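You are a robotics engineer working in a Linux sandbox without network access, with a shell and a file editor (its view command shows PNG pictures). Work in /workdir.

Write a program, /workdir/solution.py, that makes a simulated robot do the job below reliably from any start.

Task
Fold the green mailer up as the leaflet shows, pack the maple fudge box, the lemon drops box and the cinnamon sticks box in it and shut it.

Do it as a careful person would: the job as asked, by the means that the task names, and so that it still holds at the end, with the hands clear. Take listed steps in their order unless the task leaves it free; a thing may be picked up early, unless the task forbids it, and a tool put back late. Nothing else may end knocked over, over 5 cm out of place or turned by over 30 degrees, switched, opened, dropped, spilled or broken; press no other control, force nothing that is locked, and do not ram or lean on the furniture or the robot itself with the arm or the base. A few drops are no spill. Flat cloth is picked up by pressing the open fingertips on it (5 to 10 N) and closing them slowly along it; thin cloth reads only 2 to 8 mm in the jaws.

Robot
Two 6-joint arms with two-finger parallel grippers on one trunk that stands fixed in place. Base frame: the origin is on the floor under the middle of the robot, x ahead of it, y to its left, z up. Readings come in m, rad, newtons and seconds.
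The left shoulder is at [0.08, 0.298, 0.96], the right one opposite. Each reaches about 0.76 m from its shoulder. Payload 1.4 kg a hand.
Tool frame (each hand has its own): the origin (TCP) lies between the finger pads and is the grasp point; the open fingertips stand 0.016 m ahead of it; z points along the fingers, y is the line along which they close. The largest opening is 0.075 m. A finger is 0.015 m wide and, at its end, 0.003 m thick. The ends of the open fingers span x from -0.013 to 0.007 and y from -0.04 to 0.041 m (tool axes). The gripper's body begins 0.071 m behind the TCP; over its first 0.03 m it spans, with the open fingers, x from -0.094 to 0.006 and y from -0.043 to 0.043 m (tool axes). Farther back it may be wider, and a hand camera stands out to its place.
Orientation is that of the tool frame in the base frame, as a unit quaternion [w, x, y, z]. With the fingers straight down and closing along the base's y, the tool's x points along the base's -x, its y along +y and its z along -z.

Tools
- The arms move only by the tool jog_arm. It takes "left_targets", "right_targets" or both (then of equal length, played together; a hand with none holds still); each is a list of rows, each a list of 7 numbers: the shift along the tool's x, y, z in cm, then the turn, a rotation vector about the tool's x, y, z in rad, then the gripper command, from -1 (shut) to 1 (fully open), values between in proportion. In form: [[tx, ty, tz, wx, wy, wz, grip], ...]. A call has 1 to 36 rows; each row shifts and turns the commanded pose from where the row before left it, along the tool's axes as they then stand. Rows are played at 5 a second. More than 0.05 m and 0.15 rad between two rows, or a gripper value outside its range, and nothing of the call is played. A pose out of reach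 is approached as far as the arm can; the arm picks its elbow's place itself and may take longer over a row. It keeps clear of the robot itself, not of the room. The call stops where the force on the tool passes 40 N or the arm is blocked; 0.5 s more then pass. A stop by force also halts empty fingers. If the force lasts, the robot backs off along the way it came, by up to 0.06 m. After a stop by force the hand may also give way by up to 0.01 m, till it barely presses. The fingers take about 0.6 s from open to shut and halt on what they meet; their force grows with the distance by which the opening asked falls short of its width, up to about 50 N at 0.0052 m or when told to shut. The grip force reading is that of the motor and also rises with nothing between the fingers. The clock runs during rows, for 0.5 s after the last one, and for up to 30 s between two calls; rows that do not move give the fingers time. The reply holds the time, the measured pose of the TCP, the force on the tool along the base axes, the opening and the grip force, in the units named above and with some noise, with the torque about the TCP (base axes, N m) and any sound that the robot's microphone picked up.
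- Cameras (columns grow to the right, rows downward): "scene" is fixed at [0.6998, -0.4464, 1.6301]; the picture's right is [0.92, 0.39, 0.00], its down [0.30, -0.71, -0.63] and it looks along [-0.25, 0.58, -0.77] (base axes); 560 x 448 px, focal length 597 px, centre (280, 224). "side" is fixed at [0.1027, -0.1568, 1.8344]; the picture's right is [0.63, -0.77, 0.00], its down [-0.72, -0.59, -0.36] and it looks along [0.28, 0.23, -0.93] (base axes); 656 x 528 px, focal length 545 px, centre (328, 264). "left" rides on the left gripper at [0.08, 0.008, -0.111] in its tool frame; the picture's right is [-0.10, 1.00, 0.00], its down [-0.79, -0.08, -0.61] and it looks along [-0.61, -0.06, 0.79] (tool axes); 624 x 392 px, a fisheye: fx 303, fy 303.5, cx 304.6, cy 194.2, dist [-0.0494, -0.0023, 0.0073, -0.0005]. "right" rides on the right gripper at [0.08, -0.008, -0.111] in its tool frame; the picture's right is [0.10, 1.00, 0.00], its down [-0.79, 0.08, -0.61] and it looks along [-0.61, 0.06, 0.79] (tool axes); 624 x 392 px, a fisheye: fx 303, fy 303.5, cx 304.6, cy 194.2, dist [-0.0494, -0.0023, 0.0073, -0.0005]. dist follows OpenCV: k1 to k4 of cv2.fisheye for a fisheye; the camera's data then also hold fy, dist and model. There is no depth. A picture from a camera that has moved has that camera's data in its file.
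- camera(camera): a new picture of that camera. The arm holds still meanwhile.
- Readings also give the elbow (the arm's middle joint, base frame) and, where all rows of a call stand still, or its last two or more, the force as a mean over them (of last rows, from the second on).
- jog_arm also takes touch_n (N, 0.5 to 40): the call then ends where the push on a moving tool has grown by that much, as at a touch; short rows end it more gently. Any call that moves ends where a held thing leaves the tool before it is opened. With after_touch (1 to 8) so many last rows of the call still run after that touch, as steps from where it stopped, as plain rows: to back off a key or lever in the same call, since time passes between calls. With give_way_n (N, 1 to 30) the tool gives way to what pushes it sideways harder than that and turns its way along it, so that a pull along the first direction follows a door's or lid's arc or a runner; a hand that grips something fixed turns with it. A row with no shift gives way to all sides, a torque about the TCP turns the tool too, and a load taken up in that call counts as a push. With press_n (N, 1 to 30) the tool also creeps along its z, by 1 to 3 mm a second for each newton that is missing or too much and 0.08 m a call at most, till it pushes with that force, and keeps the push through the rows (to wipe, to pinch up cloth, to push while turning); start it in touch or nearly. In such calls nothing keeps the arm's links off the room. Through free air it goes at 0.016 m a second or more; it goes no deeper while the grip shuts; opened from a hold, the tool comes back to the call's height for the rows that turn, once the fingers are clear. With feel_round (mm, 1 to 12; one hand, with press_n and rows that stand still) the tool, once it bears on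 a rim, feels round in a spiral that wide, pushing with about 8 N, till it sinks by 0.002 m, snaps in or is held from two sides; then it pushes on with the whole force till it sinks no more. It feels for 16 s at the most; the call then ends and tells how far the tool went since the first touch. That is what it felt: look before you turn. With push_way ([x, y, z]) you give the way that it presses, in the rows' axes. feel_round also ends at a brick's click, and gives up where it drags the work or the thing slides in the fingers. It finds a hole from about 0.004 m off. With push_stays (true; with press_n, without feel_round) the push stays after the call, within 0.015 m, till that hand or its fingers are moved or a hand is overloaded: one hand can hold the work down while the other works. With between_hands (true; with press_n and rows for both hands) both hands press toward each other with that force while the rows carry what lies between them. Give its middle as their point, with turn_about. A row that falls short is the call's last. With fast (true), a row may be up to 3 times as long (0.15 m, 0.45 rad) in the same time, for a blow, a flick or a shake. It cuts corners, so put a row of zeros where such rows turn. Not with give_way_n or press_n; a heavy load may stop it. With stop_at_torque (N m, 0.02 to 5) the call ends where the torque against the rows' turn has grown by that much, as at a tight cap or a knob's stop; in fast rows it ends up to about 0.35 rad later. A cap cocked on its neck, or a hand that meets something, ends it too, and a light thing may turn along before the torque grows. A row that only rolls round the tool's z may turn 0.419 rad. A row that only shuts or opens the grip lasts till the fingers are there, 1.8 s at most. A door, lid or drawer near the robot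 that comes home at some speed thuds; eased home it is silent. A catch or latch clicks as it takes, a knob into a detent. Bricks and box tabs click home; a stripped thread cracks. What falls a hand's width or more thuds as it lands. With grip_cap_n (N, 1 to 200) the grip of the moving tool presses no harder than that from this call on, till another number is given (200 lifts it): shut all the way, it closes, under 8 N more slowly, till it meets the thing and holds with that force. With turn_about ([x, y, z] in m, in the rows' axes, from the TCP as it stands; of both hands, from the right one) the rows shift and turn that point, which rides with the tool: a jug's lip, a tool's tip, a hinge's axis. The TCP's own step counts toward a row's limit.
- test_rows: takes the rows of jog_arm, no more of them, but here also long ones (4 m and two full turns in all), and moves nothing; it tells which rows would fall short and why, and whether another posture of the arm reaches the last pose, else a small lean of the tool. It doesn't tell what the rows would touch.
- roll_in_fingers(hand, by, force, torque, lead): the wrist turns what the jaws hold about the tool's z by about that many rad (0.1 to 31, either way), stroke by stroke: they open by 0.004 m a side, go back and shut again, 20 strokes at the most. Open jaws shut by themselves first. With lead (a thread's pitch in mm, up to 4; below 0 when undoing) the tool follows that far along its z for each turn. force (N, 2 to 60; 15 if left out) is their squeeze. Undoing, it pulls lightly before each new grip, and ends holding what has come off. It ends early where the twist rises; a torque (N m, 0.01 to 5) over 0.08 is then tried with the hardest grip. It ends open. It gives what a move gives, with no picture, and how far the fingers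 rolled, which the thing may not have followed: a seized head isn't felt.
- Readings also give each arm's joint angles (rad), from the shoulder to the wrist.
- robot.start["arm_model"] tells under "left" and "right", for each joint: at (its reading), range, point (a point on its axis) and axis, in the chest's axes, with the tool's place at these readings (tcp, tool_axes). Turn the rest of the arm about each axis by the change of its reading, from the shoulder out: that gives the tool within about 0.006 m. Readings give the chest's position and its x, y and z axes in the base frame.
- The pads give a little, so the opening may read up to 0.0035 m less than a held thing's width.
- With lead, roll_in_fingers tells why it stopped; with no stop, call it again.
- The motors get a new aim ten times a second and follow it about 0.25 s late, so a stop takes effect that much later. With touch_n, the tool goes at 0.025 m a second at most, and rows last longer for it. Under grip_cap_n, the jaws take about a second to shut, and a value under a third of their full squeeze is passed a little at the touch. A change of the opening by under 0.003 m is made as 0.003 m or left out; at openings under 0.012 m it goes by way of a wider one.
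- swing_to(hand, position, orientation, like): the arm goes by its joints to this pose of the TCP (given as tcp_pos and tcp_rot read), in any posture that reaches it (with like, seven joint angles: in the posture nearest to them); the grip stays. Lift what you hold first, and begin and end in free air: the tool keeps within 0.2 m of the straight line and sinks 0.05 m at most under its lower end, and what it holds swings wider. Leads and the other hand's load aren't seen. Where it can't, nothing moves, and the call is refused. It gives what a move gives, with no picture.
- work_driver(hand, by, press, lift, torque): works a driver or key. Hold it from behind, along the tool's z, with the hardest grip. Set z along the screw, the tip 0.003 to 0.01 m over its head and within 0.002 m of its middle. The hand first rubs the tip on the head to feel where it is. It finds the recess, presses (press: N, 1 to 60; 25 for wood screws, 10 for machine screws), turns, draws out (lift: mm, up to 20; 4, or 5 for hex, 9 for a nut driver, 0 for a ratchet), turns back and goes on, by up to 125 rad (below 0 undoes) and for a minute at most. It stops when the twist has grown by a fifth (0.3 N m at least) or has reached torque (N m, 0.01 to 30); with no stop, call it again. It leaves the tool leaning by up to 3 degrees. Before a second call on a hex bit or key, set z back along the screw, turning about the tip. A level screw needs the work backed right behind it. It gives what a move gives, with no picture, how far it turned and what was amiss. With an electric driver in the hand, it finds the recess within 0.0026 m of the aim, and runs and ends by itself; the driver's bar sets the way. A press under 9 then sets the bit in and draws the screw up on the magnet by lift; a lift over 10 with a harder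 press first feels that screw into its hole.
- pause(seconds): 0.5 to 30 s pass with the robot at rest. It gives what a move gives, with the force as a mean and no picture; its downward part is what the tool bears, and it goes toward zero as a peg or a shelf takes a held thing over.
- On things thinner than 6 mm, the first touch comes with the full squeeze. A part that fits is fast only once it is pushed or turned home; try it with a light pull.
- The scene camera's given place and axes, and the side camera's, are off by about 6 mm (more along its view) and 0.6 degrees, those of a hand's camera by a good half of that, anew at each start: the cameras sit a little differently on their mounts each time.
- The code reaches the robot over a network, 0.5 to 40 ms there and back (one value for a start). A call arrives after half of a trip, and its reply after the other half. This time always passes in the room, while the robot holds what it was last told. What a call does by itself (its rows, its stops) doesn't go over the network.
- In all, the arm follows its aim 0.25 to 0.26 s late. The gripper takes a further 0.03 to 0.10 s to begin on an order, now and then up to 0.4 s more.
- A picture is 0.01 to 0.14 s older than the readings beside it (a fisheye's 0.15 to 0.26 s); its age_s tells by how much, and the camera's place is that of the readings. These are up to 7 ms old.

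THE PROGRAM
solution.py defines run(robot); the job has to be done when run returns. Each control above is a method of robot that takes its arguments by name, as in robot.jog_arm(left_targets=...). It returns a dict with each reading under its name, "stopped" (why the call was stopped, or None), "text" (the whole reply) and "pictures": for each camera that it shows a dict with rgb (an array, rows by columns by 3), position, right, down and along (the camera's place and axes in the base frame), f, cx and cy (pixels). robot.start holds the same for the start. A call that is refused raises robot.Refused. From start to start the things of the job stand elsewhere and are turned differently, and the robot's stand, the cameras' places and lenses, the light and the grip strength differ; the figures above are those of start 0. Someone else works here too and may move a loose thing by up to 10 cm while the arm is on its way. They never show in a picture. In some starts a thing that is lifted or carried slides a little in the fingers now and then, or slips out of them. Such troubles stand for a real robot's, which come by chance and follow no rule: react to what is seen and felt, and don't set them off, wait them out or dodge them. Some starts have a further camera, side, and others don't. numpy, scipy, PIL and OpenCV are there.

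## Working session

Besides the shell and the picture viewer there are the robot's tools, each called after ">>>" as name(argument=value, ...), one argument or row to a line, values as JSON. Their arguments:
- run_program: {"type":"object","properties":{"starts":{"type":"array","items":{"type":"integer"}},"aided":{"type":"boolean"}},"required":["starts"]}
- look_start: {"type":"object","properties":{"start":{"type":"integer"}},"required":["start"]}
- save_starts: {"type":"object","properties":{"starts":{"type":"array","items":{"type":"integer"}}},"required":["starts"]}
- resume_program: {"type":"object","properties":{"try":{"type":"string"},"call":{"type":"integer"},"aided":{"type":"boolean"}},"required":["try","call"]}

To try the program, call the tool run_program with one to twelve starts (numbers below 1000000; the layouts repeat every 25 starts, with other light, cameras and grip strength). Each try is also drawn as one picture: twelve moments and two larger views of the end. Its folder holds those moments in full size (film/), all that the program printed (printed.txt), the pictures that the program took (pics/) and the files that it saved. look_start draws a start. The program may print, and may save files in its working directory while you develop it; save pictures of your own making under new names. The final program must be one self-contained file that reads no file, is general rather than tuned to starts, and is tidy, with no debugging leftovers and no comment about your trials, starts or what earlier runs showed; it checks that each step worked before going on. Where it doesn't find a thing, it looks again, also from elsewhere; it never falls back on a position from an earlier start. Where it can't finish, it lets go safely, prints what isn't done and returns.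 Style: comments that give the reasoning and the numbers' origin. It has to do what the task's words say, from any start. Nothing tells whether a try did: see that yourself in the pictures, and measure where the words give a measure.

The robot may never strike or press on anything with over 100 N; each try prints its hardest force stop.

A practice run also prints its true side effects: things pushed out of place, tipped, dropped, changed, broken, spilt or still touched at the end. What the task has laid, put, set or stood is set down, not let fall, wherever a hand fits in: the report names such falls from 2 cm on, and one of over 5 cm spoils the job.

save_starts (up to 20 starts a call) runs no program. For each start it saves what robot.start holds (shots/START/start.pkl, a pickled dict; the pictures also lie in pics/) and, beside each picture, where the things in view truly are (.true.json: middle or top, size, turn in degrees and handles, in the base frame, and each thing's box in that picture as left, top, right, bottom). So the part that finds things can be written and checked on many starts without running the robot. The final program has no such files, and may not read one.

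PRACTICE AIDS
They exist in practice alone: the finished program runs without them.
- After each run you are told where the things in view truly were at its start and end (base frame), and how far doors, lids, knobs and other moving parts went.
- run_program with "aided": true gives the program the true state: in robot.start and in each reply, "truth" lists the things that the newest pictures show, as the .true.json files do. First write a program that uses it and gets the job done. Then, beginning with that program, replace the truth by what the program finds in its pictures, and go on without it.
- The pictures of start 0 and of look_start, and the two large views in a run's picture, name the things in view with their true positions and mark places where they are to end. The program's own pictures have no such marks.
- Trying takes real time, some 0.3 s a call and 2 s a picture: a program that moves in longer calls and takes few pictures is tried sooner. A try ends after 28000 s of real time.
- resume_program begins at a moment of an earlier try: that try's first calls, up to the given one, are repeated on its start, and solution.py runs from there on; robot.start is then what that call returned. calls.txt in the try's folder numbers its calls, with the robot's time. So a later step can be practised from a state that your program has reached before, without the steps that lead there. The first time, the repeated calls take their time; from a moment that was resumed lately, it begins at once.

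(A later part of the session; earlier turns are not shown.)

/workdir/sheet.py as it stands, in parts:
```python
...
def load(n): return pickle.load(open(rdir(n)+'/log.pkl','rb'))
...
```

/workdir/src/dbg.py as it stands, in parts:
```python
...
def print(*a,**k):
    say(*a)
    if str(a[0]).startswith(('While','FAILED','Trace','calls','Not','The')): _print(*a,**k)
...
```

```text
truly, at the end (base frame, m): green mailer middle [0.297, 0.208, 0.751], turned -45.0 degrees; maple fudge box middle [0.511, -0.098, 0.774], turned -45.0 degrees; green mailer inside top [0.299, 0.211, 0.753], turned -45.0 degrees; lemon drops box middle [0.573, -0.035, 0.774], turned -45.0 degrees; cinnamon sticks box middle [0.635, 0.027, 0.774], turned -45.0 degrees; green mailer front wall middle [0.232, 0.144, 0.76], turned to 13.2 degrees (shut 90.0, open 0.0); green mailer back wall middle [0.362, 0.274, 0.751], turned to -0.0 degrees (shut 90.0, open 0.0); green mailer left outer wall middle [0.206, 0.3, 0.752], turned to 0.0 degrees (shut 90.0, open 0.0); green mailer right outer wall middle [0.388, 0.117, 0.752], turned to 0.0 degrees (shut 90.0, open 0.0); green mailer left front ear middle [0.152, 0.227, 0.759], turned to -0.7 degrees (shut 90.0, open 0.0); green mailer right front ear middle [0.314, 0.064, 0.759], turned to 0.0 degrees (shut 90.0, open 0.0); green mailer left back ear middle [0.28, 0.354, 0.752], turned to 0.0 degrees (shut 90.0, open 0.0); green mailer right back ear middle [0.442, 0.191, 0.752], turned to 0.0 degrees (shut 90.0, open 0.0); green mailer left wall top middle [0.178, 0.327, 0.752], turned to -0.0 degrees (shut 90.0, open 0.0); green mailer right wall top middle [0.415, 0.09, 0.752], turned to -0.0 degrees (shut 90.0, open 0.0); green mailer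 lid middle [0.426, 0.337, 0.752], turned to 0.1 degrees (shut 90.0, open 0.0)
truly, parts that move: green mailer back wall turns from 90 (shut) to 0 (open) degrees: -0 at the start, -0.6 to -0 on the way, -0 at the end; green mailer front wall turns from 90 (shut) to 0 (open) degrees: 0 at the start, 0 to 26.3 on the way, 13.2 at the end; green mailer left outer wall turns from 90 (shut) to 0 (open) degrees: -0 at the start, -0 to 0.1 on the way, 0 at the end; green mailer left back ear turns from 90 (shut) to 0 (open) degrees: 0 at the start, 0 to 0 on the way, 0 at the end; green mailer right outer wall turns from 90 (shut) to 0 (open) degrees: -0 at the start, -0 to 0.1 on the way, 0 at the end; green mailer left front ear turns from 90 (shut) to 0 (open) degrees: -0 at the start, -0.9 to -0 on the way, -0.7 at the end; green mailer right back ear turns from 90 (shut) to 0 (open) degrees: 0 at the start, 0 to 0 on the way, 0 at the end; green mailer right front ear turns from 90 (shut) to 0 (open) degrees: -0 at the start, -0 to -0 on the way, 0 at the end
While folding the front: the edge has slipped out of the pinch.
FAILED the front does not stay folded
calls 141 wall 227 cpu 17

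start 29: the program ran to its end; ended at 1357 s after 1032 calls; force stops 1, the hardest at 40 N; side effects: gift mailer left side is still touched; gift mailer left inner is still touched; picture: runs/063_start29/film.png
truly, at the start (base frame, m): green mailer middle [0.417, -0.141, 0.751], turned -80.0 degrees; maple fudge box middle [0.342, -0.53, 0.774], turned -90.0 degrees; green mailer inside top [0.421, -0.141, 0.753], turned -80.0 degrees; lemon drops box middle [0.43, -0.53, 0.774], turned -90.0 degrees; cinnamon sticks box middle [0.518, -0.53, 0.774], turned -90.0 degrees; green mailer left front ear middle [0.308, -0.043, 0.751], turned to -0.0 degrees (shut 90.0, open 0.0); green mailer left wall top middle [0.388, 0.024, 0.751], turned to 0.0 degrees (shut 90.0, open 0.0); green mailer left outer wall middle [0.395, -0.014, 0.751], turned to -0.0 degrees (shut 90.0, open 0.0); green mailer left inner wall middle [0.382, 0.062, 0.751], turned to 0.0 degrees (shut 90.0, open 0.0); green mailer front wall middle [0.327, -0.157, 0.751], turned to 0.0 degrees (shut 90.0, open 0.0); green mailer left back ear middle [0.487, -0.012, 0.751], turned to 0.0 degrees (shut 90.0, open 0.0); green mailer right front ear middle [0.347, -0.27, 0.751], turned to -0.0 degrees (shut 90.0, open 0.0); presents board middle [0.43, -0.53, 0.758], turned -90.0 degrees; green mailer right inner wall middle [0.452, -0.344, 0.751], turned to 0.0 degrees (shut 90.0, open 0.0); green mailer back wall middle [0.508, -0.126, 0.751], turned to -0.0 degrees (shut 90.0, open 0.0); green mailer right wall top middle [0.446, -0.307, 0.751], turned to 0.0 degrees (shut 90.0, open 0.0)
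truly, at the end (base frame, m): green mailer middle [0.36, -0.026, 0.753], turned -93.0 degrees; maple fudge box middle [0.342, -0.53, 0.774], turned -90.0 degrees; green mailer inside top [0.364, -0.026, 0.755], turned -93.0 degrees; lemon drops box middle [0.43, -0.53, 0.774], turned -90.0 degrees; cinnamon sticks box middle [0.518, -0.53, 0.774], turned -90.0 degrees; green mailer left front ear middle [0.335, 0.067, 0.785], turned to 89.5 degrees (shut 90.0, open 0.0); green mailer left outer wall middle [0.366, 0.068, 0.787], turned to 89.7 degrees (shut 90.0, open 0.0); green mailer left inner wall middle [0.365, 0.062, 0.787], turned to 85.8 degrees (shut 90.0, open 0.0); green mailer left wall top middle [0.366, 0.066, 0.822], turned to 94.6 degrees (shut 90.0, open 0.0); green mailer right inner wall middle [0.354, -0.132, 0.834], turned to 75.0 degrees (shut 90.0, open 0.0); green mailer right wall top middle [0.352, -0.162, 0.815], turned to 24.9 degrees (shut 90.0, open 0.0); green mailer right front ear middle [0.324, -0.113, 0.789], turned to 89.2 degrees (shut 90.0, open 0.0); green mailer front wall middle [0.304, -0.022, 0.788], turned to 90.4 degrees (shut 90.0, open 0.0); green mailer right outer wall middle [0.353, -0.14, 0.783], turned to 51.6 degrees (shut 90.0, open 0.0); green mailer right back ear middle [0.386, -0.117, 0.789], turned to 89.2 degrees (shut 90.0, open 0.0); green mailer right lid wing middle [0.445, -0.137, 0.868], turned to -4.8 degrees (shut 90.0, open 0.0)
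truly, parts that move: green mailer left front ear turns from 90 (shut) to 0 (open) degrees: -0 at the start, -69.1 to 145.8 on the way, 89.5 at the end; green mailer left wall top turns from 90 (shut) to 0 (open) degrees: 0 at the start, -5.8 to 94.8 on the way, 94.6 at the end; green mailer left outer wall turns from 90 (shut) to 0 (open) degrees: -0 at the start, -3.1 to 90.4 on the way, 89.7 at the end; green mailer left inner wall turns from 90 (shut) to 0 (open) degrees: 0 at the start, 0 to 106 on the way, 85.8 at the end; green mailer front wall turns from 90 (shut) to 0 (open) degrees: 0 at the start, 0 to 159.9 on the way, 90.4 at the end; green mailer left back ear turns from 90 (shut) to 0 (open) degrees: 0 at the start, -77.3 to 151.2 on the way, 89.5 at the end; green mailer right front ear turns from 90 (shut) to 0 (open) degrees: -0 at the start, -69.1 to 156.2 on the way, 89.2 at the end; green mailer right inner wall turns from 90 (shut) to 0 (open) degrees: 0 at the start, -0.2 to 140.8 on the way, 75 at the end
While folding the inner L: the edge has slipped out of the pinch.
While folding the back: the mailer is not where it was.
FAILED the outer R does not stay folded
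calls 1032 wall 1388 cpu 66

start 30: the program ran to its end; ended at 1209 s after 944 calls; force stops 2, the hardest at 40 N; side effects: gift mailer left side is still touched; gift mailer left inner is still touched; picture: runs/063_start30/film.png
truly, at the start (base frame, m): green mailer middle [0.312, 0.151, 0.751], turned -65.0 degrees; maple fudge box middle [0.51, -0.168, 0.774], turned -45.0 degrees; green mailer inside top [0.316, 0.152, 0.753], turned -65.0 degrees; lemon drops box middle [0.573, -0.106, 0.774], turned -45.0 degrees; cinnamon sticks box middle [0.635, -0.044, 0.774], turned -45.0 degrees; green mailer front wall middle [0.229, 0.112, 0.751], turned to 0.0 degrees (shut 90.0, open 0.0); green mailer back wall middle [0.395, 0.19, 0.751], turned to -0.0 degrees (shut 90.0, open 0.0); green mailer left outer wall middle [0.257, 0.267, 0.751], turned to -0.0 degrees (shut 90.0, open 0.0); green mailer left front ear middle [0.181, 0.216, 0.751], turned to -0.0 degrees (shut 90.0, open 0.0); green mailer right outer wall middle [0.367, 0.034, 0.751], turned to -0.0 degrees (shut 90.0, open 0.0); green mailer right front ear middle [0.279, 0.008, 0.751], turned to -0.0 degrees (shut 90.0, open 0.0); green mailer left back ear middle [0.345, 0.293, 0.751], turned to 0.0 degrees (shut 90.0, open 0.0); green mailer right back ear middle [0.443, 0.085, 0.751], turned to 0.0 degrees (shut 90.0, open 0.0); green mailer left wall top middle [0.24, 0.303, 0.751], turned to 0.0 degrees (shut 90.0, open 0.0); green mailer right wall top middle [0.383, -0.001, 0.751], turned to 0.0 degrees (shut 90.0, open 0.0); green mailer right inner wall middle [0.4, -0.036, 0.751], turned to 0.0 degrees (shut 90.0, open 0.0)
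truly, at the end (base frame, m): green mailer middle [0.338, 0.143, 0.751], turned -86.0 degrees; maple fudge box middle [0.51, -0.168, 0.774], turned -45.0 degrees; green mailer inside top [0.342, 0.143, 0.753], turned -86.0 degrees; lemon drops box middle [0.573, -0.106, 0.774], turned -45.0 degrees; cinnamon sticks box middle [0.635, -0.044, 0.774], turned -45.0 degrees; green mailer left front ear middle [0.3, 0.23, 0.786], turned to 89.5 degrees (shut 90.0, open 0.0); green mailer left outer wall middle [0.331, 0.236, 0.787], turned to 89.8 degrees (shut 90.0, open 0.0); green mailer left inner wall middle [0.332, 0.229, 0.787], turned to 85.8 degrees (shut 90.0, open 0.0); green mailer left wall top middle [0.331, 0.233, 0.822], turned to 94.6 degrees (shut 90.0, open 0.0); green mailer right wall top middle [0.349, 0.005, 0.811], turned to 23.4 degrees (shut 90.0, open 0.0); green mailer right inner wall middle [0.347, 0.034, 0.831], turned to 75.7 degrees (shut 90.0, open 0.0); green mailer front wall middle [0.282, 0.138, 0.787], turned to 90.2 degrees (shut 90.0, open 0.0); green mailer right outer wall middle [0.347, 0.028, 0.779], turned to 51.5 degrees (shut 90.0, open 0.0); green mailer right front ear middle [0.314, 0.05, 0.786], turned to 89.0 degrees (shut 90.0, open 0.0); green mailer back wall middle [0.395, 0.147, 0.787], turned to 89.4 degrees (shut 90.0, open 0.0); green mailer right back ear middle [0.377, 0.055, 0.786], turned to 87.9 degrees (shut 90.0, open 0.0)
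truly, parts that move: green mailer front wall turns from 90 (shut) to 0 (open) degrees: 0 at the start, 0 to 160.7 on the way, 90.2 at the end; green mailer back wall turns from 90 (shut) to 0 (open) degrees: -0 at the start, -0.2 to 95.5 on the way, 89.4 at the end; green mailer left outer wall turns from 90 (shut) to 0 (open) degrees: -0 at the start, -3.2 to 90.4 on the way, 89.8 at the end; green mailer left front ear turns from 90 (shut) to 0 (open) degrees: -0 at the start, -71.4 to 146.8 on the way, 89.5 at the end; green mailer right outer wall turns from 90 (shut) to 0 (open) degrees: -0 at the start, -3.5 to 90.5 on the way, 51.5 at the end; green mailer right front ear turns from 90 (shut) to 0 (open) degrees: -0 at the start, -71.4 to 153.8 on the way, 89 at the end; green mailer left back ear turns from 90 (shut) to 0 (open) degrees: 0 at the start, -71.5 to 144 on the way, 89.5 at the end; green mailer right back ear turns from 90 (shut) to 0 (open) degrees: 0 at the start, -71.5 to 150.9 on the way, 87.9 at the end
While folding the outer R: the mailer is not where it was.
FAILED the outer R does not stay folded
calls 944 wall 1285 cpu 54

start 33: the program ran to its end; ended at 1343 s after 1069 calls; force stops 11, the hardest at 41 N; side effects: none; picture: runs/063_start33/film.png
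truly, at the start (base frame, m): green mailer middle [0.401, 0.186, 0.751], turned -44.0 degrees; maple fudge box middle [0.581, -0.098, 0.774], turned -45.0 degrees; green mailer inside top [0.404, 0.189, 0.753], turned -44.0 degrees; lemon drops box middle [0.643, -0.035, 0.774], turned -45.0 degrees; cinnamon sticks box middle [0.706, 0.027, 0.774], turned -45.0 degrees; green mailer left outer wall middle [0.308, 0.275, 0.751], turned to -0.0 degrees (shut 90.0, open 0.0); green mailer left front ear middle [0.255, 0.2, 0.751], turned to -0.0 degrees (shut 90.0, open 0.0); green mailer left wall top middle [0.279, 0.302, 0.751], turned to 0.0 degrees (shut 90.0, open 0.0); green mailer front wall middle [0.338, 0.12, 0.751], turned to 0.0 degrees (shut 90.0, open 0.0); green mailer left back ear middle [0.38, 0.331, 0.751], turned to 0.0 degrees (shut 90.0, open 0.0); green mailer left inner wall middle [0.252, 0.328, 0.751], turned to 0.0 degrees (shut 90.0, open 0.0); green mailer back wall middle [0.465, 0.253, 0.751], turned to -0.0 degrees (shut 90.0, open 0.0); green mailer right front ear middle [0.422, 0.041, 0.751], turned to -0.0 degrees (shut 90.0, open 0.0); green mailer left lid wing middle [0.448, 0.393, 0.751], turned to 0.0 degrees (shut 90.0, open 0.0); green mailer right outer wall middle [0.495, 0.097, 0.751], turned to -0.0 degrees (shut 90.0, open 0.0); green mailer lid middle [0.527, 0.318, 0.751], turned to -0.0 degrees (shut 90.0, open 0.0)
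truly, at the end (base frame, m): green mailer middle [0.346, 0.22, 0.751], turned -61.0 degrees; maple fudge box middle [0.581, -0.098, 0.774], turned -45.0 degrees; green mailer inside top [0.349, 0.222, 0.753], turned -61.0 degrees; lemon drops box middle [0.643, -0.035, 0.774], turned -45.0 degrees; cinnamon sticks box middle [0.706, 0.027, 0.774], turned -45.0 degrees; green mailer left wall top middle [0.302, 0.299, 0.823], turned to 75.3 degrees (shut 90.0, open 0.0); green mailer front wall middle [0.296, 0.193, 0.787], turned to 90.0 degrees (shut 90.0, open 0.0); green mailer left inner wall middle [0.304, 0.296, 0.789], turned to 104.0 degrees (shut 90.0, open 0.0); green mailer left outer wall middle [0.301, 0.302, 0.787], turned to 89.8 degrees (shut 90.0, open 0.0); green mailer left back ear middle [0.33, 0.314, 0.786], turned to 89.5 degrees (shut 90.0, open 0.0); green mailer back wall middle [0.396, 0.247, 0.787], turned to 89.2 degrees (shut 90.0, open 0.0); green mailer lid middle [0.425, 0.263, 0.866], turned to -36.1 degrees (shut 90.0, open 0.0); green mailer left lid wing middle [0.373, 0.359, 0.866], turned to -0.2 degrees (shut 90.0, open 0.0); green mailer right wall top middle [0.389, 0.141, 0.823], turned to 80.5 degrees (shut 90.0, open 0.0); green mailer right front ear middle [0.361, 0.126, 0.786], turned to 89.5 degrees (shut 90.0, open 0.0); green mailer right inner wall middle [0.387, 0.144, 0.789], turned to 98.8 degrees (shut 90.0, open 0.0)
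truly, parts that move: green mailer left outer wall turns from 90 (shut) to 0 (open) degrees: -0 at the start, -2.5 to 90.5 on the way, 89.8 at the end; green mailer left front ear turns from 90 (shut) to 0 (open) degrees: -0 at the start, -68.4 to 148.7 on the way, 89.5 at the end; green mailer left wall top turns from 90 (shut) to 0 (open) degrees: 0 at the start, -6 to 80.8 on the way, 75.3 at the end; green mailer front wall turns from 90 (shut) to 0 (open) degrees: 0 at the start, 0 to 159.9 on the way, 90 at the end; green mailer left back ear turns from 90 (shut) to 0 (open) degrees: 0 at the start, -76.4 to 150.6 on the way, 89.5 at the end; green mailer left inner wall turns from 90 (shut) to 0 (open) degrees: 0 at the start, -0.1 to 140.8 on the way, 104 at the end; green mailer back wall turns from 90 (shut) to 0 (open) degrees: -0 at the start, -0.2 to 109.7 on the way, 89.2 at the end; green mailer right front ear turns from 90 (shut) to 0 (open) degrees: -0 at the start, -68.4 to 157.6 on the way, 89.5 at the end
While folding the inner L: the edge has slipped out of the pinch.
While packing the maple fudge box: it is not where it was.
While packing the maple fudge box: it is not where it was.
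While packing the maple fudge box: it is not where it was.
While packing the maple fudge box: it is not where it was.
While packing the maple fudge box: it is not where it was.
While packing the maple fudge box: it is not where it was.
While packing the maple fudge box: it is not where it was.
FAILED the maple fudge box is not in the mailer
calls 1069 wall 1313 cpu 87

start 42: the program ran to its end; ended at 1263 s after 1006 calls; force stops 6, the hardest at 41 N; side effects: gift mailer left side is still touched; gift mailer left inner is still touched; picture: runs/063_start42/film.png
truly, at the start (base frame, m): green mailer middle [0.339, 0.254, 0.751], turned -68.0 degrees; maple fudge box middle [0.581, -0.098, 0.774], turned -45.0 degrees; green mailer inside top [0.343, 0.256, 0.753], turned -68.0 degrees; lemon drops box middle [0.643, -0.035, 0.774], turned -45.0 degrees; cinnamon sticks box middle [0.706, 0.027, 0.774], turned -45.0 degrees; green mailer front wall middle [0.255, 0.219, 0.751], turned to 0.0 degrees (shut 90.0, open 0.0); green mailer right outer wall middle [0.389, 0.135, 0.751], turned to -0.0 degrees (shut 90.0, open 0.0); green mailer back wall middle [0.425, 0.289, 0.751], turned to -0.0 degrees (shut 90.0, open 0.0); green mailer right front ear middle [0.3, 0.113, 0.751], turned to -0.0 degrees (shut 90.0, open 0.0); green mailer right back ear middle [0.467, 0.182, 0.751], turned to 0.0 degrees (shut 90.0, open 0.0); green mailer right wall top middle [0.404, 0.099, 0.751], turned to 0.0 degrees (shut 90.0, open 0.0); green mailer left outer wall middle [0.29, 0.373, 0.751], turned to -0.0 degrees (shut 90.0, open 0.0); green mailer left front ear middle [0.212, 0.326, 0.751], turned to -0.0 degrees (shut 90.0,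 open 0.0); green mailer left back ear middle [0.379, 0.395, 0.751], turned to 0.0 degrees (shut 90.0, open 0.0); green mailer right inner wall middle [0.418, 0.064, 0.751], turned to 0.0 degrees (shut 90.0, open 0.0); green mailer left wall top middle [0.275, 0.409, 0.751], turned to 0.0 degrees (shut 90.0, open 0.0)
truly, at the end (base frame, m): green mailer middle [0.39, 0.191, 0.752], turned -87.0 degrees; maple fudge box middle [0.581, -0.098, 0.774], turned -45.0 degrees; green mailer inside top [0.394, 0.191, 0.754], turned -87.0 degrees; lemon drops box middle [0.643, -0.035, 0.774], turned -45.0 degrees; cinnamon sticks box middle [0.706, 0.027, 0.774], turned -45.0 degrees; green mailer left front ear middle [0.355, 0.28, 0.785], turned to 89.5 degrees (shut 90.0, open 0.0); green mailer left inner wall middle [0.386, 0.278, 0.788], turned to 96.1 degrees (shut 90.0, open 0.0); green mailer left outer wall middle [0.385, 0.285, 0.787], turned to 89.7 degrees (shut 90.0, open 0.0); green mailer left wall top middle [0.386, 0.281, 0.823], turned to 84.3 degrees (shut 90.0, open 0.0); green mailer right inner wall middle [0.394, 0.087, 0.825], turned to 77.1 degrees (shut 90.0, open 0.0); green mailer right wall top middle [0.396, 0.054, 0.812], turned to 35.0 degrees (shut 90.0, open 0.0); green mailer right front ear middle [0.363, 0.099, 0.787], turned to 88.9 degrees (shut 90.0, open 0.0); green mailer right outer wall middle [0.395, 0.076, 0.781], turned to 51.7 degrees (shut 90.0, open 0.0); green mailer right back ear middle [0.425, 0.102, 0.787], turned to 89.3 degrees (shut 90.0, open 0.0); green mailer front wall middle [0.334, 0.189, 0.787], turned to 90.5 degrees (shut 90.0, open 0.0); green mailer right lid wing middle [0.479, 0.087, 0.87], turned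 to -1.3 degrees (shut 90.0, open 0.0)
truly, parts that move: green mailer front wall turns from 90 (shut) to 0 (open) degrees: 0 at the start, 0 to 157.4 on the way, 90.5 at the end; green mailer right outer wall turns from 90 (shut) to 0 (open) degrees: -0 at the start, -4.6 to 90.5 on the way, 51.7 at the end; green mailer back wall turns from 90 (shut) to 0 (open) degrees: -0 at the start, -0.2 to 98.9 on the way, 90.6 at the end; green mailer right front ear turns from 90 (shut) to 0 (open) degrees: -0 at the start, -61.6 to 153.4 on the way, 88.9 at the end; green mailer right back ear turns from 90 (shut) to 0 (open) degrees: 0 at the start, -71.9 to 163.8 on the way, 89.3 at the end; green mailer right wall top turns from 90 (shut) to 0 (open) degrees: 0 at the start, -5.8 to 61.9 on the way, 35 at the end; green mailer left outer wall turns from 90 (shut) to 0 (open) degrees: -0 at the start, -2.9 to 90.4 on the way, 89.7 at the end; green mailer left front ear turns from 90 (shut) to 0 (open) degrees: -0 at the start, -61.6 to 147.4 on the way, 89.5 at the end
While folding the front: the edge has slipped out of the pinch.
FAILED the outer R does not stay folded
calls 1006 wall 1374 cpu 73

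start 48: the program ran to its end; ended at 1166 s after 811 calls; force stops 0; side effects: none; picture: runs/063_start48/film.png
truly, at the start (base frame, m): green mailer middle [0.388, 0.165, 0.751], turned -69.0 degrees; maple fudge box middle [0.546, -0.133, 0.774], turned -45.0 degrees; green mailer inside top [0.392, 0.166, 0.753], turned -69.0 degrees; lemon drops box middle [0.608, -0.071, 0.774], turned -45.0 degrees; cinnamon sticks box middle [0.67, -0.009, 0.774], turned -45.0 degrees; green mailer front wall middle [0.303, 0.132, 0.751], turned to 0.0 degrees (shut 90.0, open 0.0); green mailer left front ear middle [0.263, 0.24, 0.751], turned to -0.0 degrees (shut 90.0, open 0.0); green mailer left outer wall middle [0.342, 0.285, 0.751], turned to -0.0 degrees (shut 90.0, open 0.0); green mailer left wall top middle [0.328, 0.322, 0.751], turned to 0.0 degrees (shut 90.0, open 0.0); green mailer right front ear middle [0.345, 0.025, 0.751], turned to -0.0 degrees (shut 90.0, open 0.0); green mailer left inner wall middle [0.315, 0.357, 0.751], turned to 0.0 degrees (shut 90.0, open 0.0); green mailer back wall middle [0.474, 0.198, 0.751], turned to -0.0 degrees (shut 90.0, open 0.0); green mailer left back ear middle [0.432, 0.305, 0.751], turned to 0.0 degrees (shut 90.0, open 0.0); green mailer right outer wall middle [0.435, 0.044, 0.751], turned to -0.0 degrees (shut 90.0, open 0.0); green mailer right wall top middle [0.448, 0.008, 0.751], turned to 0.0 degrees (shut 90.0, open 0.0); green mailer right back ear middle [0.514, 0.09, 0.751], turned to 0.0 degrees (shut 90.0, open 0.0)
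truly, at the end (base frame, m): green mailer middle [0.351, 0.119, 0.751], turned -38.0 degrees; maple fudge box middle [0.352, 0.112, 0.761], turned 143.0 degrees; green mailer inside top [0.353, 0.122, 0.753], turned -38.0 degrees; lemon drops box middle [0.608, -0.071, 0.774], turned -45.0 degrees; cinnamon sticks box middle [0.67, -0.009, 0.774], turned -45.0 degrees; presents board middle [0.608, -0.071, 0.758], turned -45.0 degrees; green mailer right lid wing middle [0.491, 0.123, 0.866], turned to -4.9 degrees (shut 90.0, open 0.0); green mailer right wall top middle [0.422, 0.064, 0.823], turned to 79.8 degrees (shut 90.0, open 0.0); green mailer right outer wall middle [0.424, 0.062, 0.787], turned to 89.7 degrees (shut 90.0, open 0.0); green mailer right inner wall middle [0.419, 0.066, 0.789], turned to 99.5 degrees (shut 90.0, open 0.0); green mailer lid middle [0.405, 0.189, 0.868], turned to -33.3 degrees (shut 90.0, open 0.0); green mailer front wall middle [0.316, 0.075, 0.787], turned to 90.1 degrees (shut 90.0, open 0.0); green mailer tuck flap middle [0.435, 0.227, 0.94], turned to 0.1 degrees (shut 90.0, open 0.0); green mailer back wall middle [0.386, 0.164, 0.787], turned to 89.2 degrees (shut 90.0, open 0.0); green mailer left lid wing middle [0.319, 0.255, 0.868], turned to 1.0 degrees (shut 90.0, open 0.0); green mailer left wall top middle [0.279, 0.174, 0.823], turned to 80.8 degrees (shut 90.0, open 0.0)
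truly, parts that move: green mailer front wall turns from 90 (shut) to 0 (open) degrees: 0 at the start, 0 to 161.5 on the way, 90.1 at the end; green mailer left front ear turns from 90 (shut) to 0 (open) degrees: -0 at the start, -74 to 148.8 on the way, 89.5 at the end; green mailer left outer wall turns from 90 (shut) to 0 (open) degrees: -0 at the start, -1.5 to 90.4 on the way, 89.7 at the end; green mailer left wall top turns from 90 (shut) to 0 (open) degrees: 0 at the start, -5.8 to 97.7 on the way, 80.8 at the end; green mailer right front ear turns from 90 (shut) to 0 (open) degrees: -0 at the start, -74 to 157.3 on the way, 89.5 at the end; green mailer left inner wall turns from 90 (shut) to 0 (open) degrees: 0 at the start, 0 to 110.6 on the way, 98.5 at the end; green mailer back wall turns from 90 (shut) to 0 (open) degrees: -0 at the start, -0.6 to 94.5 on the way, 89.2 at the end; green mailer left back ear turns from 90 (shut) to 0 (open) degrees: 0 at the start, -72.8 to 147 on the way, 89.6 at the end
While packing the lemon drops box: it is not where it was.
While packing the lemon drops box: it is not where it was.
While packing the lemon drops box: it is not where it was.
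While packing the lemon drops box: it is not where it was.
While packing the lemon drops box: it is not where it was.
While packing the lemon drops box: it is not where it was.
While packing the lemon drops box: it is not where it was.
FAILED the lemon drops box is not in the mailer
calls 811 wall 1114 cpu 83

start 34: the program ran to its end; ended at 277 s after 193 calls; force stops 0; side effects: none; picture: runs/063_start34/film.png
truly, at the start (base frame, m): green mailer middle [0.317, 0.04, 0.751], turned -82.0 degrees; maple fudge box middle [0.242, -0.38, 0.774], turned -90.0 degrees; green mailer inside top [0.321, 0.04, 0.753], turned -82.0 degrees; lemon drops box middle [0.33, -0.38, 0.774], turned -90.0 degrees; cinnamon sticks box middle [0.418, -0.38, 0.774], turned -90.0 degrees; green mailer right front ear middle [0.244, -0.087, 0.751], turned to -0.0 degrees (shut 90.0, open 0.0); green mailer right outer wall middle [0.335, -0.088, 0.751], turned to -0.0 degrees (shut 90.0, open 0.0); presents board middle [0.33, -0.38, 0.758], turned -90.0 degrees; green mailer front wall middle [0.226, 0.027, 0.751], turned to 0.0 degrees (shut 90.0, open 0.0); green mailer right wall top middle [0.341, -0.126, 0.751], turned to 0.0 degrees (shut 90.0, open 0.0); green mailer right inner wall middle [0.346, -0.164, 0.751], turned to 0.0 degrees (shut 90.0, open 0.0); green mailer right back ear middle [0.423, -0.061, 0.751], turned to 0.0 degrees (shut 90.0, open 0.0); green mailer back wall middle [0.409, 0.053, 0.751], turned to -0.0 degrees (shut 90.0, open 0.0); green mailer left front ear middle [0.211, 0.141, 0.751], turned to -0.0 degrees (shut 90.0, open 0.0); green mailer left outer wall middle [0.299, 0.168, 0.751], turned to -0.0 degrees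 (shut 90.0, open 0.0); green mailer right lid wing middle [0.513, -0.042, 0.751], turned to 0.0 degrees (shut 90.0, open 0.0)
truly, at the end (base frame, m): green mailer middle [0.326, 0.258, 0.751], turned -92.0 degrees; maple fudge box middle [0.242, -0.38, 0.774], turned -90.0 degrees; green mailer inside top [0.33, 0.258, 0.753], turned -92.0 degrees; lemon drops box middle [0.33, -0.38, 0.774], turned -90.0 degrees; cinnamon sticks box middle [0.418, -0.38, 0.774], turned -90.0 degrees; green mailer back wall middle [0.418, 0.255, 0.752], turned to 0.0 degrees (shut 90.0, open 0.0); green mailer front wall middle [0.237, 0.26, 0.764], turned to 21.1 degrees (shut 90.0, open 0.0); green mailer left outer wall middle [0.329, 0.387, 0.752], turned to 0.0 degrees (shut 90.0, open 0.0); green mailer left back ear middle [0.42, 0.37, 0.752], turned to 0.3 degrees (shut 90.0, open 0.0); green mailer left front ear middle [0.241, 0.375, 0.764], turned to 0.3 degrees (shut 90.0, open 0.0); green mailer right outer wall middle [0.322, 0.129, 0.752], turned to 0.0 degrees (shut 90.0, open 0.0); green mailer left wall top middle [0.33, 0.426, 0.752], turned to 0.0 degrees (shut 90.0, open 0.0); green mailer right back ear middle [0.413, 0.14, 0.752], turned to 0.3 degrees (shut 90.0, open 0.0); green mailer right front ear middle [0.234, 0.145, 0.764], turned to 0.2 degrees (shut 90.0, open 0.0); green mailer lid middle [0.508, 0.253, 0.752], turned to -0.0 degrees (shut 90.0, open 0.0); green mailer right wall top middle [0.321, 0.09, 0.752], turned to -0.1 degrees (shut 90.0, open 0.0)
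truly, parts that move: green mailer right front ear turns from 90 (shut) to 0 (open) degrees: -0 at the start, -0 to 0.2 on the way, 0.2 at the end; green mailer right outer wall turns from 90 (shut) to 0 (open) degrees: -0 at the start, -0 to 0.4 on the way, 0 at the end; green mailer front wall turns from 90 (shut) to 0 (open) degrees: 0 at the start, 0 to 54.8 on the way, 21.1 at the end; green mailer right wall top turns from 90 (shut) to 0 (open) degrees: 0 at the start, -0.1 to 0 on the way, -0.1 at the end; green mailer right inner wall turns from 90 (shut) to 0 (open) degrees: 0 at the start, 0 to 0 on the way, 0 at the end; green mailer right back ear turns from 90 (shut) to 0 (open) degrees: 0 at the start, 0 to 0.3 on the way, 0.3 at the end; green mailer back wall turns from 90 (shut) to 0 (open) degrees: -0 at the start, -1.9 to -0 on the way, 0 at the end; green mailer left front ear turns from 90 (shut) to 0 (open) degrees: -0 at the start, -0 to 0.3 on the way, 0.3 at the end
While folding the front: the edge has slipped out of the pinch.
FAILED the front does not stay folded
calls 193 wall 327 cpu 17

start 45: the program ran to its end; ended at 1183 s after 841 calls; force stops 0; side effects: none; picture: runs/063_start45/film.png
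truly, at the start (base frame, m): green mailer middle [0.322, 0.164, 0.751], turned -16.0 degrees; maple fudge box middle [0.51, -0.168, 0.774], turned -45.0 degrees; green mailer inside top [0.323, 0.168, 0.753], turned -16.0 degrees; lemon drops box middle [0.573, -0.106, 0.774], turned -45.0 degrees; cinnamon sticks box middle [0.635, -0.044, 0.774], turned -45.0 degrees; green mailer front wall middle [0.296, 0.076, 0.751], turned to 0.0 degrees (shut 90.0, open 0.0); green mailer left outer wall middle [0.199, 0.201, 0.751], turned to -0.0 degrees (shut 90.0, open 0.0); green mailer back wall middle [0.348, 0.253, 0.751], turned to -0.0 degrees (shut 90.0, open 0.0); green mailer left front ear middle [0.186, 0.11, 0.751], turned to -0.0 degrees (shut 90.0, open 0.0); green mailer left back ear middle [0.238, 0.284, 0.751], turned to 0.0 degrees (shut 90.0, open 0.0); green mailer left wall top middle [0.161, 0.212, 0.751], turned to 0.0 degrees (shut 90.0, open 0.0); green mailer right outer wall middle [0.446, 0.128, 0.751], turned to -0.0 degrees (shut 90.0, open 0.0); green mailer right front ear middle [0.407, 0.045, 0.751], turned to -0.0 degrees (shut 90.0, open 0.0); green mailer right back ear middle [0.458, 0.219, 0.751], turned to 0.0 degrees (shut 90.0, open 0.0); green mailer left inner wall middle [0.125, 0.223, 0.751], turned to 0.0 degrees (shut 90.0, open 0.0); green mailer lid middle [0.374, 0.339, 0.751], turned to -0.0 degrees (shut 90.0, open 0.0)
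truly, at the end (base frame, m): green mailer middle [0.326, 0.123, 0.751], turned -42.0 degrees; maple fudge box middle [0.328, 0.116, 0.761], turned 138.0 degrees; green mailer inside top [0.328, 0.126, 0.753], turned -42.0 degrees; lemon drops box middle [0.322, 0.124, 0.777], turned -40.0 degrees; cinnamon sticks box middle [0.635, -0.044, 0.774], turned -45.0 degrees; presents board middle [0.573, -0.106, 0.758], turned -45.0 degrees; green mailer right lid wing middle [0.467, 0.118, 0.866], turned to -4.6 degrees (shut 90.0, open 0.0); green mailer right wall top middle [0.393, 0.063, 0.823], turned to 79.6 degrees (shut 90.0, open 0.0); green mailer right outer wall middle [0.395, 0.06, 0.787], turned to 89.7 degrees (shut 90.0, open 0.0); green mailer right inner wall middle [0.39, 0.065, 0.789], turned to 99.7 degrees (shut 90.0, open 0.0); green mailer lid middle [0.385, 0.189, 0.868], turned to -34.1 degrees (shut 90.0, open 0.0); green mailer back wall middle [0.364, 0.165, 0.787], turned to 89.2 degrees (shut 90.0, open 0.0); green mailer tuck flap middle [0.418, 0.226, 0.939], turned to -0.0 degrees (shut 90.0, open 0.0); green mailer front wall middle [0.288, 0.08, 0.787], turned to 89.3 degrees (shut 90.0, open 0.0); green mailer left wall top middle [0.259, 0.183, 0.823], turned to 81.4 degrees (shut 90.0, open 0.0); green mailer left inner wall middle [0.261, 0.181, 0.789], turned to 97.9 degrees (shut 90.0, open 0.0)
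truly, parts that move: green mailer front wall turns from 90 (shut) to 0 (open) degrees: 0 at the start, 0 to 155.5 on the way, 89.3 at the end; green mailer left outer wall turns from 90 (shut) to 0 (open) degrees: -0 at the start, -4 to 90.4 on the way, 89.7 at the end; green mailer back wall turns from 90 (shut) to 0 (open) degrees: -0 at the start, -0.1 to 92.5 on the way, 89.2 at the end; green mailer left front ear turns from 90 (shut) to 0 (open) degrees: -0 at the start, -54.6 to 145.2 on the way, 89.5 at the end; green mailer left back ear turns from 90 (shut) to 0 (open) degrees: 0 at the start, -76.9 to 142.4 on the way, 89.5 at the end; green mailer left wall top turns from 90 (shut) to 0 (open) degrees: 0 at the start, -5.8 to 98 on the way, 81.4 at the end; green mailer right outer wall turns from 90 (shut) to 0 (open) degrees: -0 at the start, -2.9 to 90.4 on the way, 89.7 at the end; green mailer right front ear turns from 90 (shut) to 0 (open) degrees: -0 at the start, -54.6 to 155.4 on the way, 89.5 at the end
While packing the cinnamon sticks box: it is not where it was.
While packing the cinnamon sticks box: it is not where it was.
While packing the cinnamon sticks box: it is not where it was.
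While packing the cinnamon sticks box: it is not where it was.
While packing the cinnamon sticks box: it is not where it was.
While packing the cinnamon sticks box: it is not where it was.
While packing the cinnamon sticks box: it is not where it was.
FAILED the cinnamon sticks box is not in the mailer
calls 841 wall 1139 cpu 98
```

```bash
cd /workdir
sed -n '/CKPT F0/,$p' runs/063_start28/notes.txt | cut -c1-150 | head -60; sed -n '/CKPT F0/,$p' runs/063_start34/notes.txt | cut -c1-150 | head -70
```

```text
CKPT F0 call 37 clock 73.5 wall 68
--- front raise_front left 2
   look 40 left 1  [-1 1 0] [-9 0 0] 
   look 43 left 1  [-1 -2 0] [-8 1 0] 
  45 touch: off [-3 1 2] w 75.1 F [-2 0 6]  moved [6 5 0]
  46 touch: off [5 1 2] w 74.8 F [1 0 7]  moved [6 5 0]
  47 touch: off [-1 0 2] w 74.8 F [0 2 7]  moved [6 5 0]
felt 0.0
  50 shut: off [-2 -3 0] w 69.6 F [1 0 21]  moved [7 3 0]
  51 rolled: off [1 -2 -1] w 69.6 F [-3 -3 18] front=7 moved [7 3 0]
  52 rolled: off [0 -2 0] w 69.3 F [-2 -4 16] front=16 moved [7 3 0]
  53 rolled: off [2 4 -7] w 44.7 F [-2 -2 10]  moved [7 1 0]
While folding the front: the edge has slipped out of the pinch.
   58 see0 357/364 ['front 15'] [-8 1 0]  | 
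--- front raise_front left 2
   look 61 left 1  [0 1 0] [-8 1 0] 
   look 64 left 1  [1 1 0] [-9 0 0] 
  67 touch: off [-3 0 1] w 74.8 F [-1 0 8]  moved [7 6 0]
  68 touch: off [4 1 1] w 74.5 F [2 0 9]  moved [7 6 0]
  69 touch: off [-1 -1 1] w 74.5 F [2 0 8]  moved [7 6 0]
felt -0.1
  72 shut: off [-2 -5 0] w 66.4 F [1 2 23] front=11 moved [7 1 -1]
  73 rolled: off [1 -4 -1] w 66.4 F [-2 -2 18] front=18 moved [6 1 -1]
  74 rolled: off [0 -3 0] w 66.4 F [-3 -2 16] front=26 moved [6 1 -1]
  75 rolled: off [0 1 -6] w 50.5 F [-1 -2 9] front=16 moved [7 -1 -1]
  79 faces: off [6 -10 1] F [-4 -3 14] front=10 moved [7 -5 -1]
  81 over: off [7 -8 -2] F [-3 -5 9] front=13 moved [7 -5 -1]
   88 see0 518/531 ['front 12'] [-8 1 1]  | 
relocate [('left', 0.295, 0.21, -45)]
   look 91 left 1  [2 -1 0] [-8 1 0] 
  95 hold: off [-3 1 0] w 69.9 F [2 1 14]  moved [7 5 0]
  96 slid: off [-5 -1 0] w 69.9 F [-4 -3 11]  moved [7 5 0]
   101 see0 471/496 [] [-8 1 1]  | 
relocate [('left', 0.295, 0.21, -45)]
   look 104 left 1  [2 1 0] [-8 1 0] 
  108 hold: off [-3 -1 0] w 69.9 F [3 1 13]  moved [7 5 0]
  110 slid: off [-5 -4 0] w 69.9 F [-3 -5 11]  moved [7 5 0]
   115 see0 471/495 [] [-8 2 0]  | 
relocate [('left', 0.295, 0.21, -45)]
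   look 118 left 1  [1 1 0] [-9 1 1] 
  122 hold: off [-1 -2 0] w 69.9 F [0 3 14]  moved [7 5 -1]
  123 slid: off [-3 -4 0] w 69.9 F [-3 -5 10]  moved [7 5 -1]
   128 see0 468/491 [] [-8 2 0]  | 
relocate [('left', 0.295, 0.21, -45)]
   look 131 left 1  [2 1 0] [-8 2 0] 
  135 hold: off [-2 -1 0] w 69.9 F [2 0 13]  moved [7 4 0]
  136 slid: off [-4 -4 0] w 69.9 F [-3 -4 11]  moved [7 4 0]
   141 see0 468/494 [] [-8 2 0]  | 
FAILED the front does not stay folded
calls 141 wall 227 cpu 17
CKPT F0 call 52 clock 92.4 wall 91
relocate [('left', 0.336, 0.234, -85)]
   look 55 left 1  [-1 2 0] [0 6 1] 
  59 hold: off [-1 0 1] w 69.8 F [2 2 14]  moved [6 -1 -1]
  61 slid: off [3 5 3] rot [1 -4 1] w 69.4 F [6 4 8]  moved [-80 17 -7]
   66 see0 521/535 [] [-2 7 1]  | 
relocate [('left', 0.337, 0.264, -91)]
   look 69 left 1  [-2 2 0] [-2 7 1] 
  73 hold: off [0 0 0] w 69.8 F [1 1 12]  moved [7 2 -1]
  76 slid: off [-2 5 3] rot [2 -3 0] w 69.4 F [7 4 8]  moved [-40 8 -4]
   81 see0 479/497 [] [-3 8 1]  | 
--- front raise_front left 2
   look 84 left 1  [2 1 1] [-3 8 1] 
   look 88 left 1  [-1 0 0] [-2 8 1] 
  90 touch: off [-1 0 1] w 75.0 F [-2 0 13] Ft [2 -3 0]  moved [8 3 -1]
felt 0.1
left hand   row 1 (row 1: the arm would meet the robot's body; short by 0.012 m and 0.052 rad)
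left hand   row 4 (row 4: the arm would meet the robot's body; short by 0.005 m and 0.017 rad)
  95 shut: off [-3 -8 0] w 61.6 F [0 -1 3]  moved [8 2 -1]
left hand   row 2 (row 2: the arm would meet the robot's body; short by 0.012 m and 0.052 rad)
  97 rolled: off [-2 -9 0] rot [7 0 0] w 61.4 F [-1 0 4]  moved [8 2 -1]
  98 rolled: off [-4 0 -2] w 31.8 F [1 -2 13]  moved [6 -1 0]
While folding the front: the edge has slipped out of the pinch.
   103 see0 412/423 ['front 1'] [-2 8 1]  | 
--- front raise_front left 2
   look 106 left 1  [1 1 1] [-2 8 1] 
   look 109 left 1  [-1 1 0] [-2 8 1] 
  113 touch: off [1 -2 1] w 74.9 F [0 0 12]  moved [8 3 -1]
  114 touch: off [0 1 1] w 74.9 F [0 0 11]  moved [8 3 -1]
felt 0.2
left hand   row 1 (row 1: the arm would meet the robot's body; short by 0.015 m and 0.07 rad)
left hand   row 4 (row 4: the arm would meet the robot's body; short by 0.005 m and 0.017 rad)
  119 shut: off [0 -4 1] w 64.5 F [-2 0 3]  moved [8 3 -1]
left hand   row 2 (row 2: the arm would meet the robot's body; short by 0.011 m and 0.052 rad)
  121 rolled: off [0 -4 1] rot [7 1 -1] w 64.3 F [-1 -1 4]  moved [8 3 -1]
  122 rolled: off [-1 -3 2] w 62.7 F [-2 -4 18] front=15 moved [8 3 -1]
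  123 rolled: off [0 0 5] w 62.7 F [0 -1 14] front=49 moved [8 3 -1]
  128 shut: off [-1 -8 1] w 62.4 F [-3 -5 17] front=13 outerL=2 TILT5 moved [7 1 -1]
  129 rolled: off [-1 -7 2] w 62.2 F [-1 -3 14]  moved [8 1 -1]
  130 rolled: off [-1 -6 3] w 62.2 F [-1 -3 15] front=21 moved [8 1 -1]
  131 rolled: off [0 -2 6] w 62.2 F [0 -2 15] front=55 moved [8 1 -1]
  135 shut: off [-1 -10 0] w 62.6 F [-1 -4 16] front=15 TILT13 moved [7 -2 -1]
  136 rolled: off [-1 -8 1] w 62.6 F [-1 -3 15]  TILT6 moved [7 -1 -1]
  137 rolled: off [-1 -8 2] w 62.6 F [-1 -3 15] front=17 moved [7 0 -1]
  138 rolled: off [0 -4 5] w 62.6 F [0 -1 16] front=50 moved [7 0 -1]
  148 faces: off [-4 -18 0] rot [-3 0 0] F [-2 -4 15] front=13 back=-2 TILT13 moved [5 -8 0]
  150 over: off [-1 -17 1] F [1 -5 10] lid~9 TILT10 moved [5 -6 0]
   157 see0 467/478 ['front 19'] [-2 8 1]  | front=21
relocate [('left', 0.337, 0.294, -92)]
   look 160 left 1  [-2 1 0] [-2 8 1] 
  166 hold: off [1 2 1] w 69.8 F [1 1 10] Ft [-2 -24 8] back=-0 lid=0 moved [8 2 -1]
  169 slid: off [3 -4 4] rot [-3 -5 1] w 69.3 F [6 -6 11] Ft [2 -24 7] outerL=0 moved [4 4 -1]
   174 see0 435/453 [] [-2 8 1]  | 
relocate [('left', 0.339, 0.291, -92)]
   look 177 left 1  [-2 2 0] [-2 8 1] 
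  183 hold: off [0 1 0] w 69.8 F [1 0 10] Ft [-2 -24 7]  moved [8 2 -1]
  188 slid: off [0 -5 4] rot [-7 -5 1] w 69.1 F [8 -9 12] Ft [2 -25 6]  moved [6 5 0]
   193 see0 440/460 [] [-2 8 1]  | 
FAILED the front does not stay folded
calls 193 wall 327 cpu 17
```

```bash
cd /workdir && cat > t24.py <<'E'
import glob,re,pickle,sys
for d in sorted(glob.glob('runs/0%s_*'%sys.argv[1])):
    L={l['n']:l for l in pickle.load(open(d+'/log.pkl','rb'))}; on=False; out=[]
    for line in open(d+'/notes.txt'):
        if line.startswith('---'):
            on=any(k in line for k in sys.argv[2:]); hand=line.split()[-2]; nm=line[4:].split(' pinch')[0].split(' raise')[0]
            if on: out.append('\n   '+nm)
        m=re.match(r'\s+(\d+) (shut|rolled|faces|over): off \[(.*?)\]',line)
        if on and m:
            l=L[int(m[1])]; r=l['r']; t=l['truth']; T={'front':'green mailer front wall','back':'green mailer back wall','inner L':'green mailer left inner wall','inner R':'green mailer right inner wall'}[nm]
            out.append(('|' if m[2]=='shut' else m[2][0] if m[2]!='rolled' else '')+f"{r[hand+'_grip_width']*1000:.0f}/{r[hand+'_grip_force']:.0f}/{r[hand+'_contact_force'][2]:.0f}:{t.get(T,{}).get('now',0):.0f}")
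    print(d[5:],*out)
E
python t24.py 63 raise_front
```

```text
063_start25 
   front |69/10/21:0 69/10/18:7 68/9/15:15 66/6/12:49 |64/11/17:17 64/10/9:24 63/9/13:32 63/9/14:65 |59/11/15:30 58/9/13:38 58/7/11:46 56/6/12:81 |26/6/14:65 18/4/9:79 3/13/12:99
063_start26 
   front |69/9/24:0 69/9/13:7 68/7/9:15 43/0/8:7 
   front |68/6/22:6 68/6/15:14 68/6/8:22 66/9/12:49 |60/17/15:18 59/12/10:24 59/12/8:32 59/10/14:66 |52/5/15:36 46/6/11:50 44/7/8:61 23/2/8:114
063_start28 
   front |70/11/21:0 70/10/18:7 69/8/16:16 45/0/10:15 
   front |66/11/23:11 66/10/18:18 66/11/16:26 50/0/9:16 f0/1/14:10 o0/0/9:13
063_start29 
   front |70/11/21:0 69/9/18:8 69/8/16:17 66/12/12:50 |64/10/18:17 64/8/13:24 64/9/11:31 64/8/12:65 f2/29/14:89 o8/12/15:122
063_start30 
   front |70/10/21:0 69/9/19:8 69/7/17:16 67/11/14:50 |63/10/15:19 63/10/14:26 63/9/13:34 62/8/13:68 f3/12/14:86 o11/10/12:120
063_start33 
   front |70/5/21:0 69/10/19:8 69/9/18:16 68/8/13:50 |63/10/16:22 63/10/13:27 62/10/14:36 62/8/13:69 f3/12/12:87 o10/11/12:122
063_start34 
   front |62/8/3:0 61/7/4:1 32/0/13:0 
   front |64/8/3:0 64/7/4:1 63/10/18:15 63/10/14:49 |62/10/17:13 62/10/14:14 62/10/15:21 62/9/15:55 |63/7/16:15 63/6/15:15 63/6/15:17 63/6/16:50 f0/38/15:13 o0/38/10:13
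063_start42 
   front |69/8/20:0 69/8/19:7 68/8/16:16 66/13/12:50 |63/8/22:18 63/8/15:24 63/7/14:32 63/7/15:66 |49/3/16:43 40/4/14:59 31/5/11:74 19/5/11:116
063_start45 
   front |70/6/22:0 68/12/15:8 68/12/13:16 67/7/13:50 |64/5/13:20 64/6/9:27 62/11/10:36 61/8/14:70 |11/3/13:78 3/6/10:91 3/6/9:98 11/17/23:119 f4/6/10:86 o7/8/15:124
063_start48 
   front |68/7/21:0 68/6/18:7 68/6/16:15 65/11/14:48 |62/10/18:14 62/10/14:19 62/10/14:26 62/10/15:60 f3/11/16:85 o10/12/13:122
```

```bash
cd /workdir && python t24.py 59 raise_front | cut -c1-130 | grep -v '^0'; python t24.py 60 raise_front | cut -c1-130| grep -v '^0'; python t24.py 63 pinch | cut -c1-130
```

```text
   front |68/8/21:0 68/7/14:14 66/12/12:49 |63/10/17:16 63/9/12:31 63/8/14:64 |45/7/13:47 45/6/12:61 31/1/12:107 f2/25/10:88 o8/9/
   front |69/10/19:0 69/8/15:16 66/10/12:50 |64/8/19:19 64/8/13:33 64/7/13:66 f3/11/16:88 o10/12/13:122
   front |66/8/19:0 66/7/16:15 46/0/11:5 f0/42/14:2 o0/42/10:2 
   front |68/6/21:5 66/18/16:21 66/11/14:55 f3/19/17:87 o10/11/14:121
   front |70/12/22:0 69/10/16:17 64/10/13:50 |63/11/19:13 63/10/14:24 63/10/14:57 |64/11/17:16 64/11/13:26 64/10/13:60 |61/7/19:24
   front |71/6/20:0 68/6/16:16 68/6/12:50 |64/10/17:20 64/10/14:34 63/8/14:68 |57/8/15:34 48/6/12:59 26/2/12:111
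063_start25 
   inner L |68/11/20:1 68/9/13:8 68/8/11:14 64/6/11:44 
   inner R |68/10/21:1 68/9/16:8 68/8/13:14 65/6/8:42 
   back |68/12/22:0 68/9/16:7 63/14/12:14 63/15/14:47
063_start26 
   inner L |70/9/22:0 70/7/16:8 70/7/13:12 62/10/12:48 
   inner R |69/12/19:0 69/10/15:8 68/8/11:13 65/6/7:42 
   back |64/7/20:0 64/6/15:6 63/12/12:13 63/12/12:47
063_start28
063_start29 
   inner L |71/12/22:0 70/11/19:7 70/10/17:12 44/0/6:8 
   inner L |69/10/23:8 65/9/19:9 65/9/15:16 62/12/12:48 
   inner R |71/12/22:0 70/10/19:8 70/9/16:13 65/10/12:46 
   back |66/8/21:0 66/7/15:6 63/14/13:14 63/15/16:47
063_start30 
   inner L |68/10/20:0 68/8/15:7 68/7/10:13 65/9/11:43 
   inner R |67/7/20:1 67/6/15:8 67/5/12:14 64/6/7:42 
   back |65/9/20:0 65/7/15:6 63/15/12:14 63/15/15:48
063_start33 
   inner L |70/9/21:0 70/7/16:8 69/6/14:13 27/0/6:3 
   inner L |68/10/22:3 68/9/16:10 68/7/13:17 66/8/13:48 
   inner R |69/9/22:1 69/9/15:8 68/8/12:14 65/7/12:45 
   back |67/10/20:0 67/9/16:6 63/17/12:14 63/16/16:48
063_start34
063_start42 
   inner L |67/12/19:1 67/9/15:8 66/8/10:14 63/11/12:46 
   inner R |70/7/21:0 66/21/15:8 66/11/12:14 65/6/12:44 
   back |69/10/22:0 68/9/16:7 63/15/12:14 63/16/14:48
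063_start45 
   inner L |69/11/22:0 69/10/16:8 68/5/10:13 66/5/13:46 
   inner R |67/10/17:1 67/9/14:8 67/7/12:14 64/9/9:44 
   back |68/5/21:0 65/5/15:6 63/15/12:14 63/16/14:47
063_start48 
   inner L |65/12/19:2 64/11/15:9 64/12/13:15 64/8/11:47 
   inner R |68/12/20:1 67/10/14:8 67/8/13:15 64/7/12:44 
   back |65/6/17:1 65/6/15:7 63/14/11:15 63/16/13:48
```

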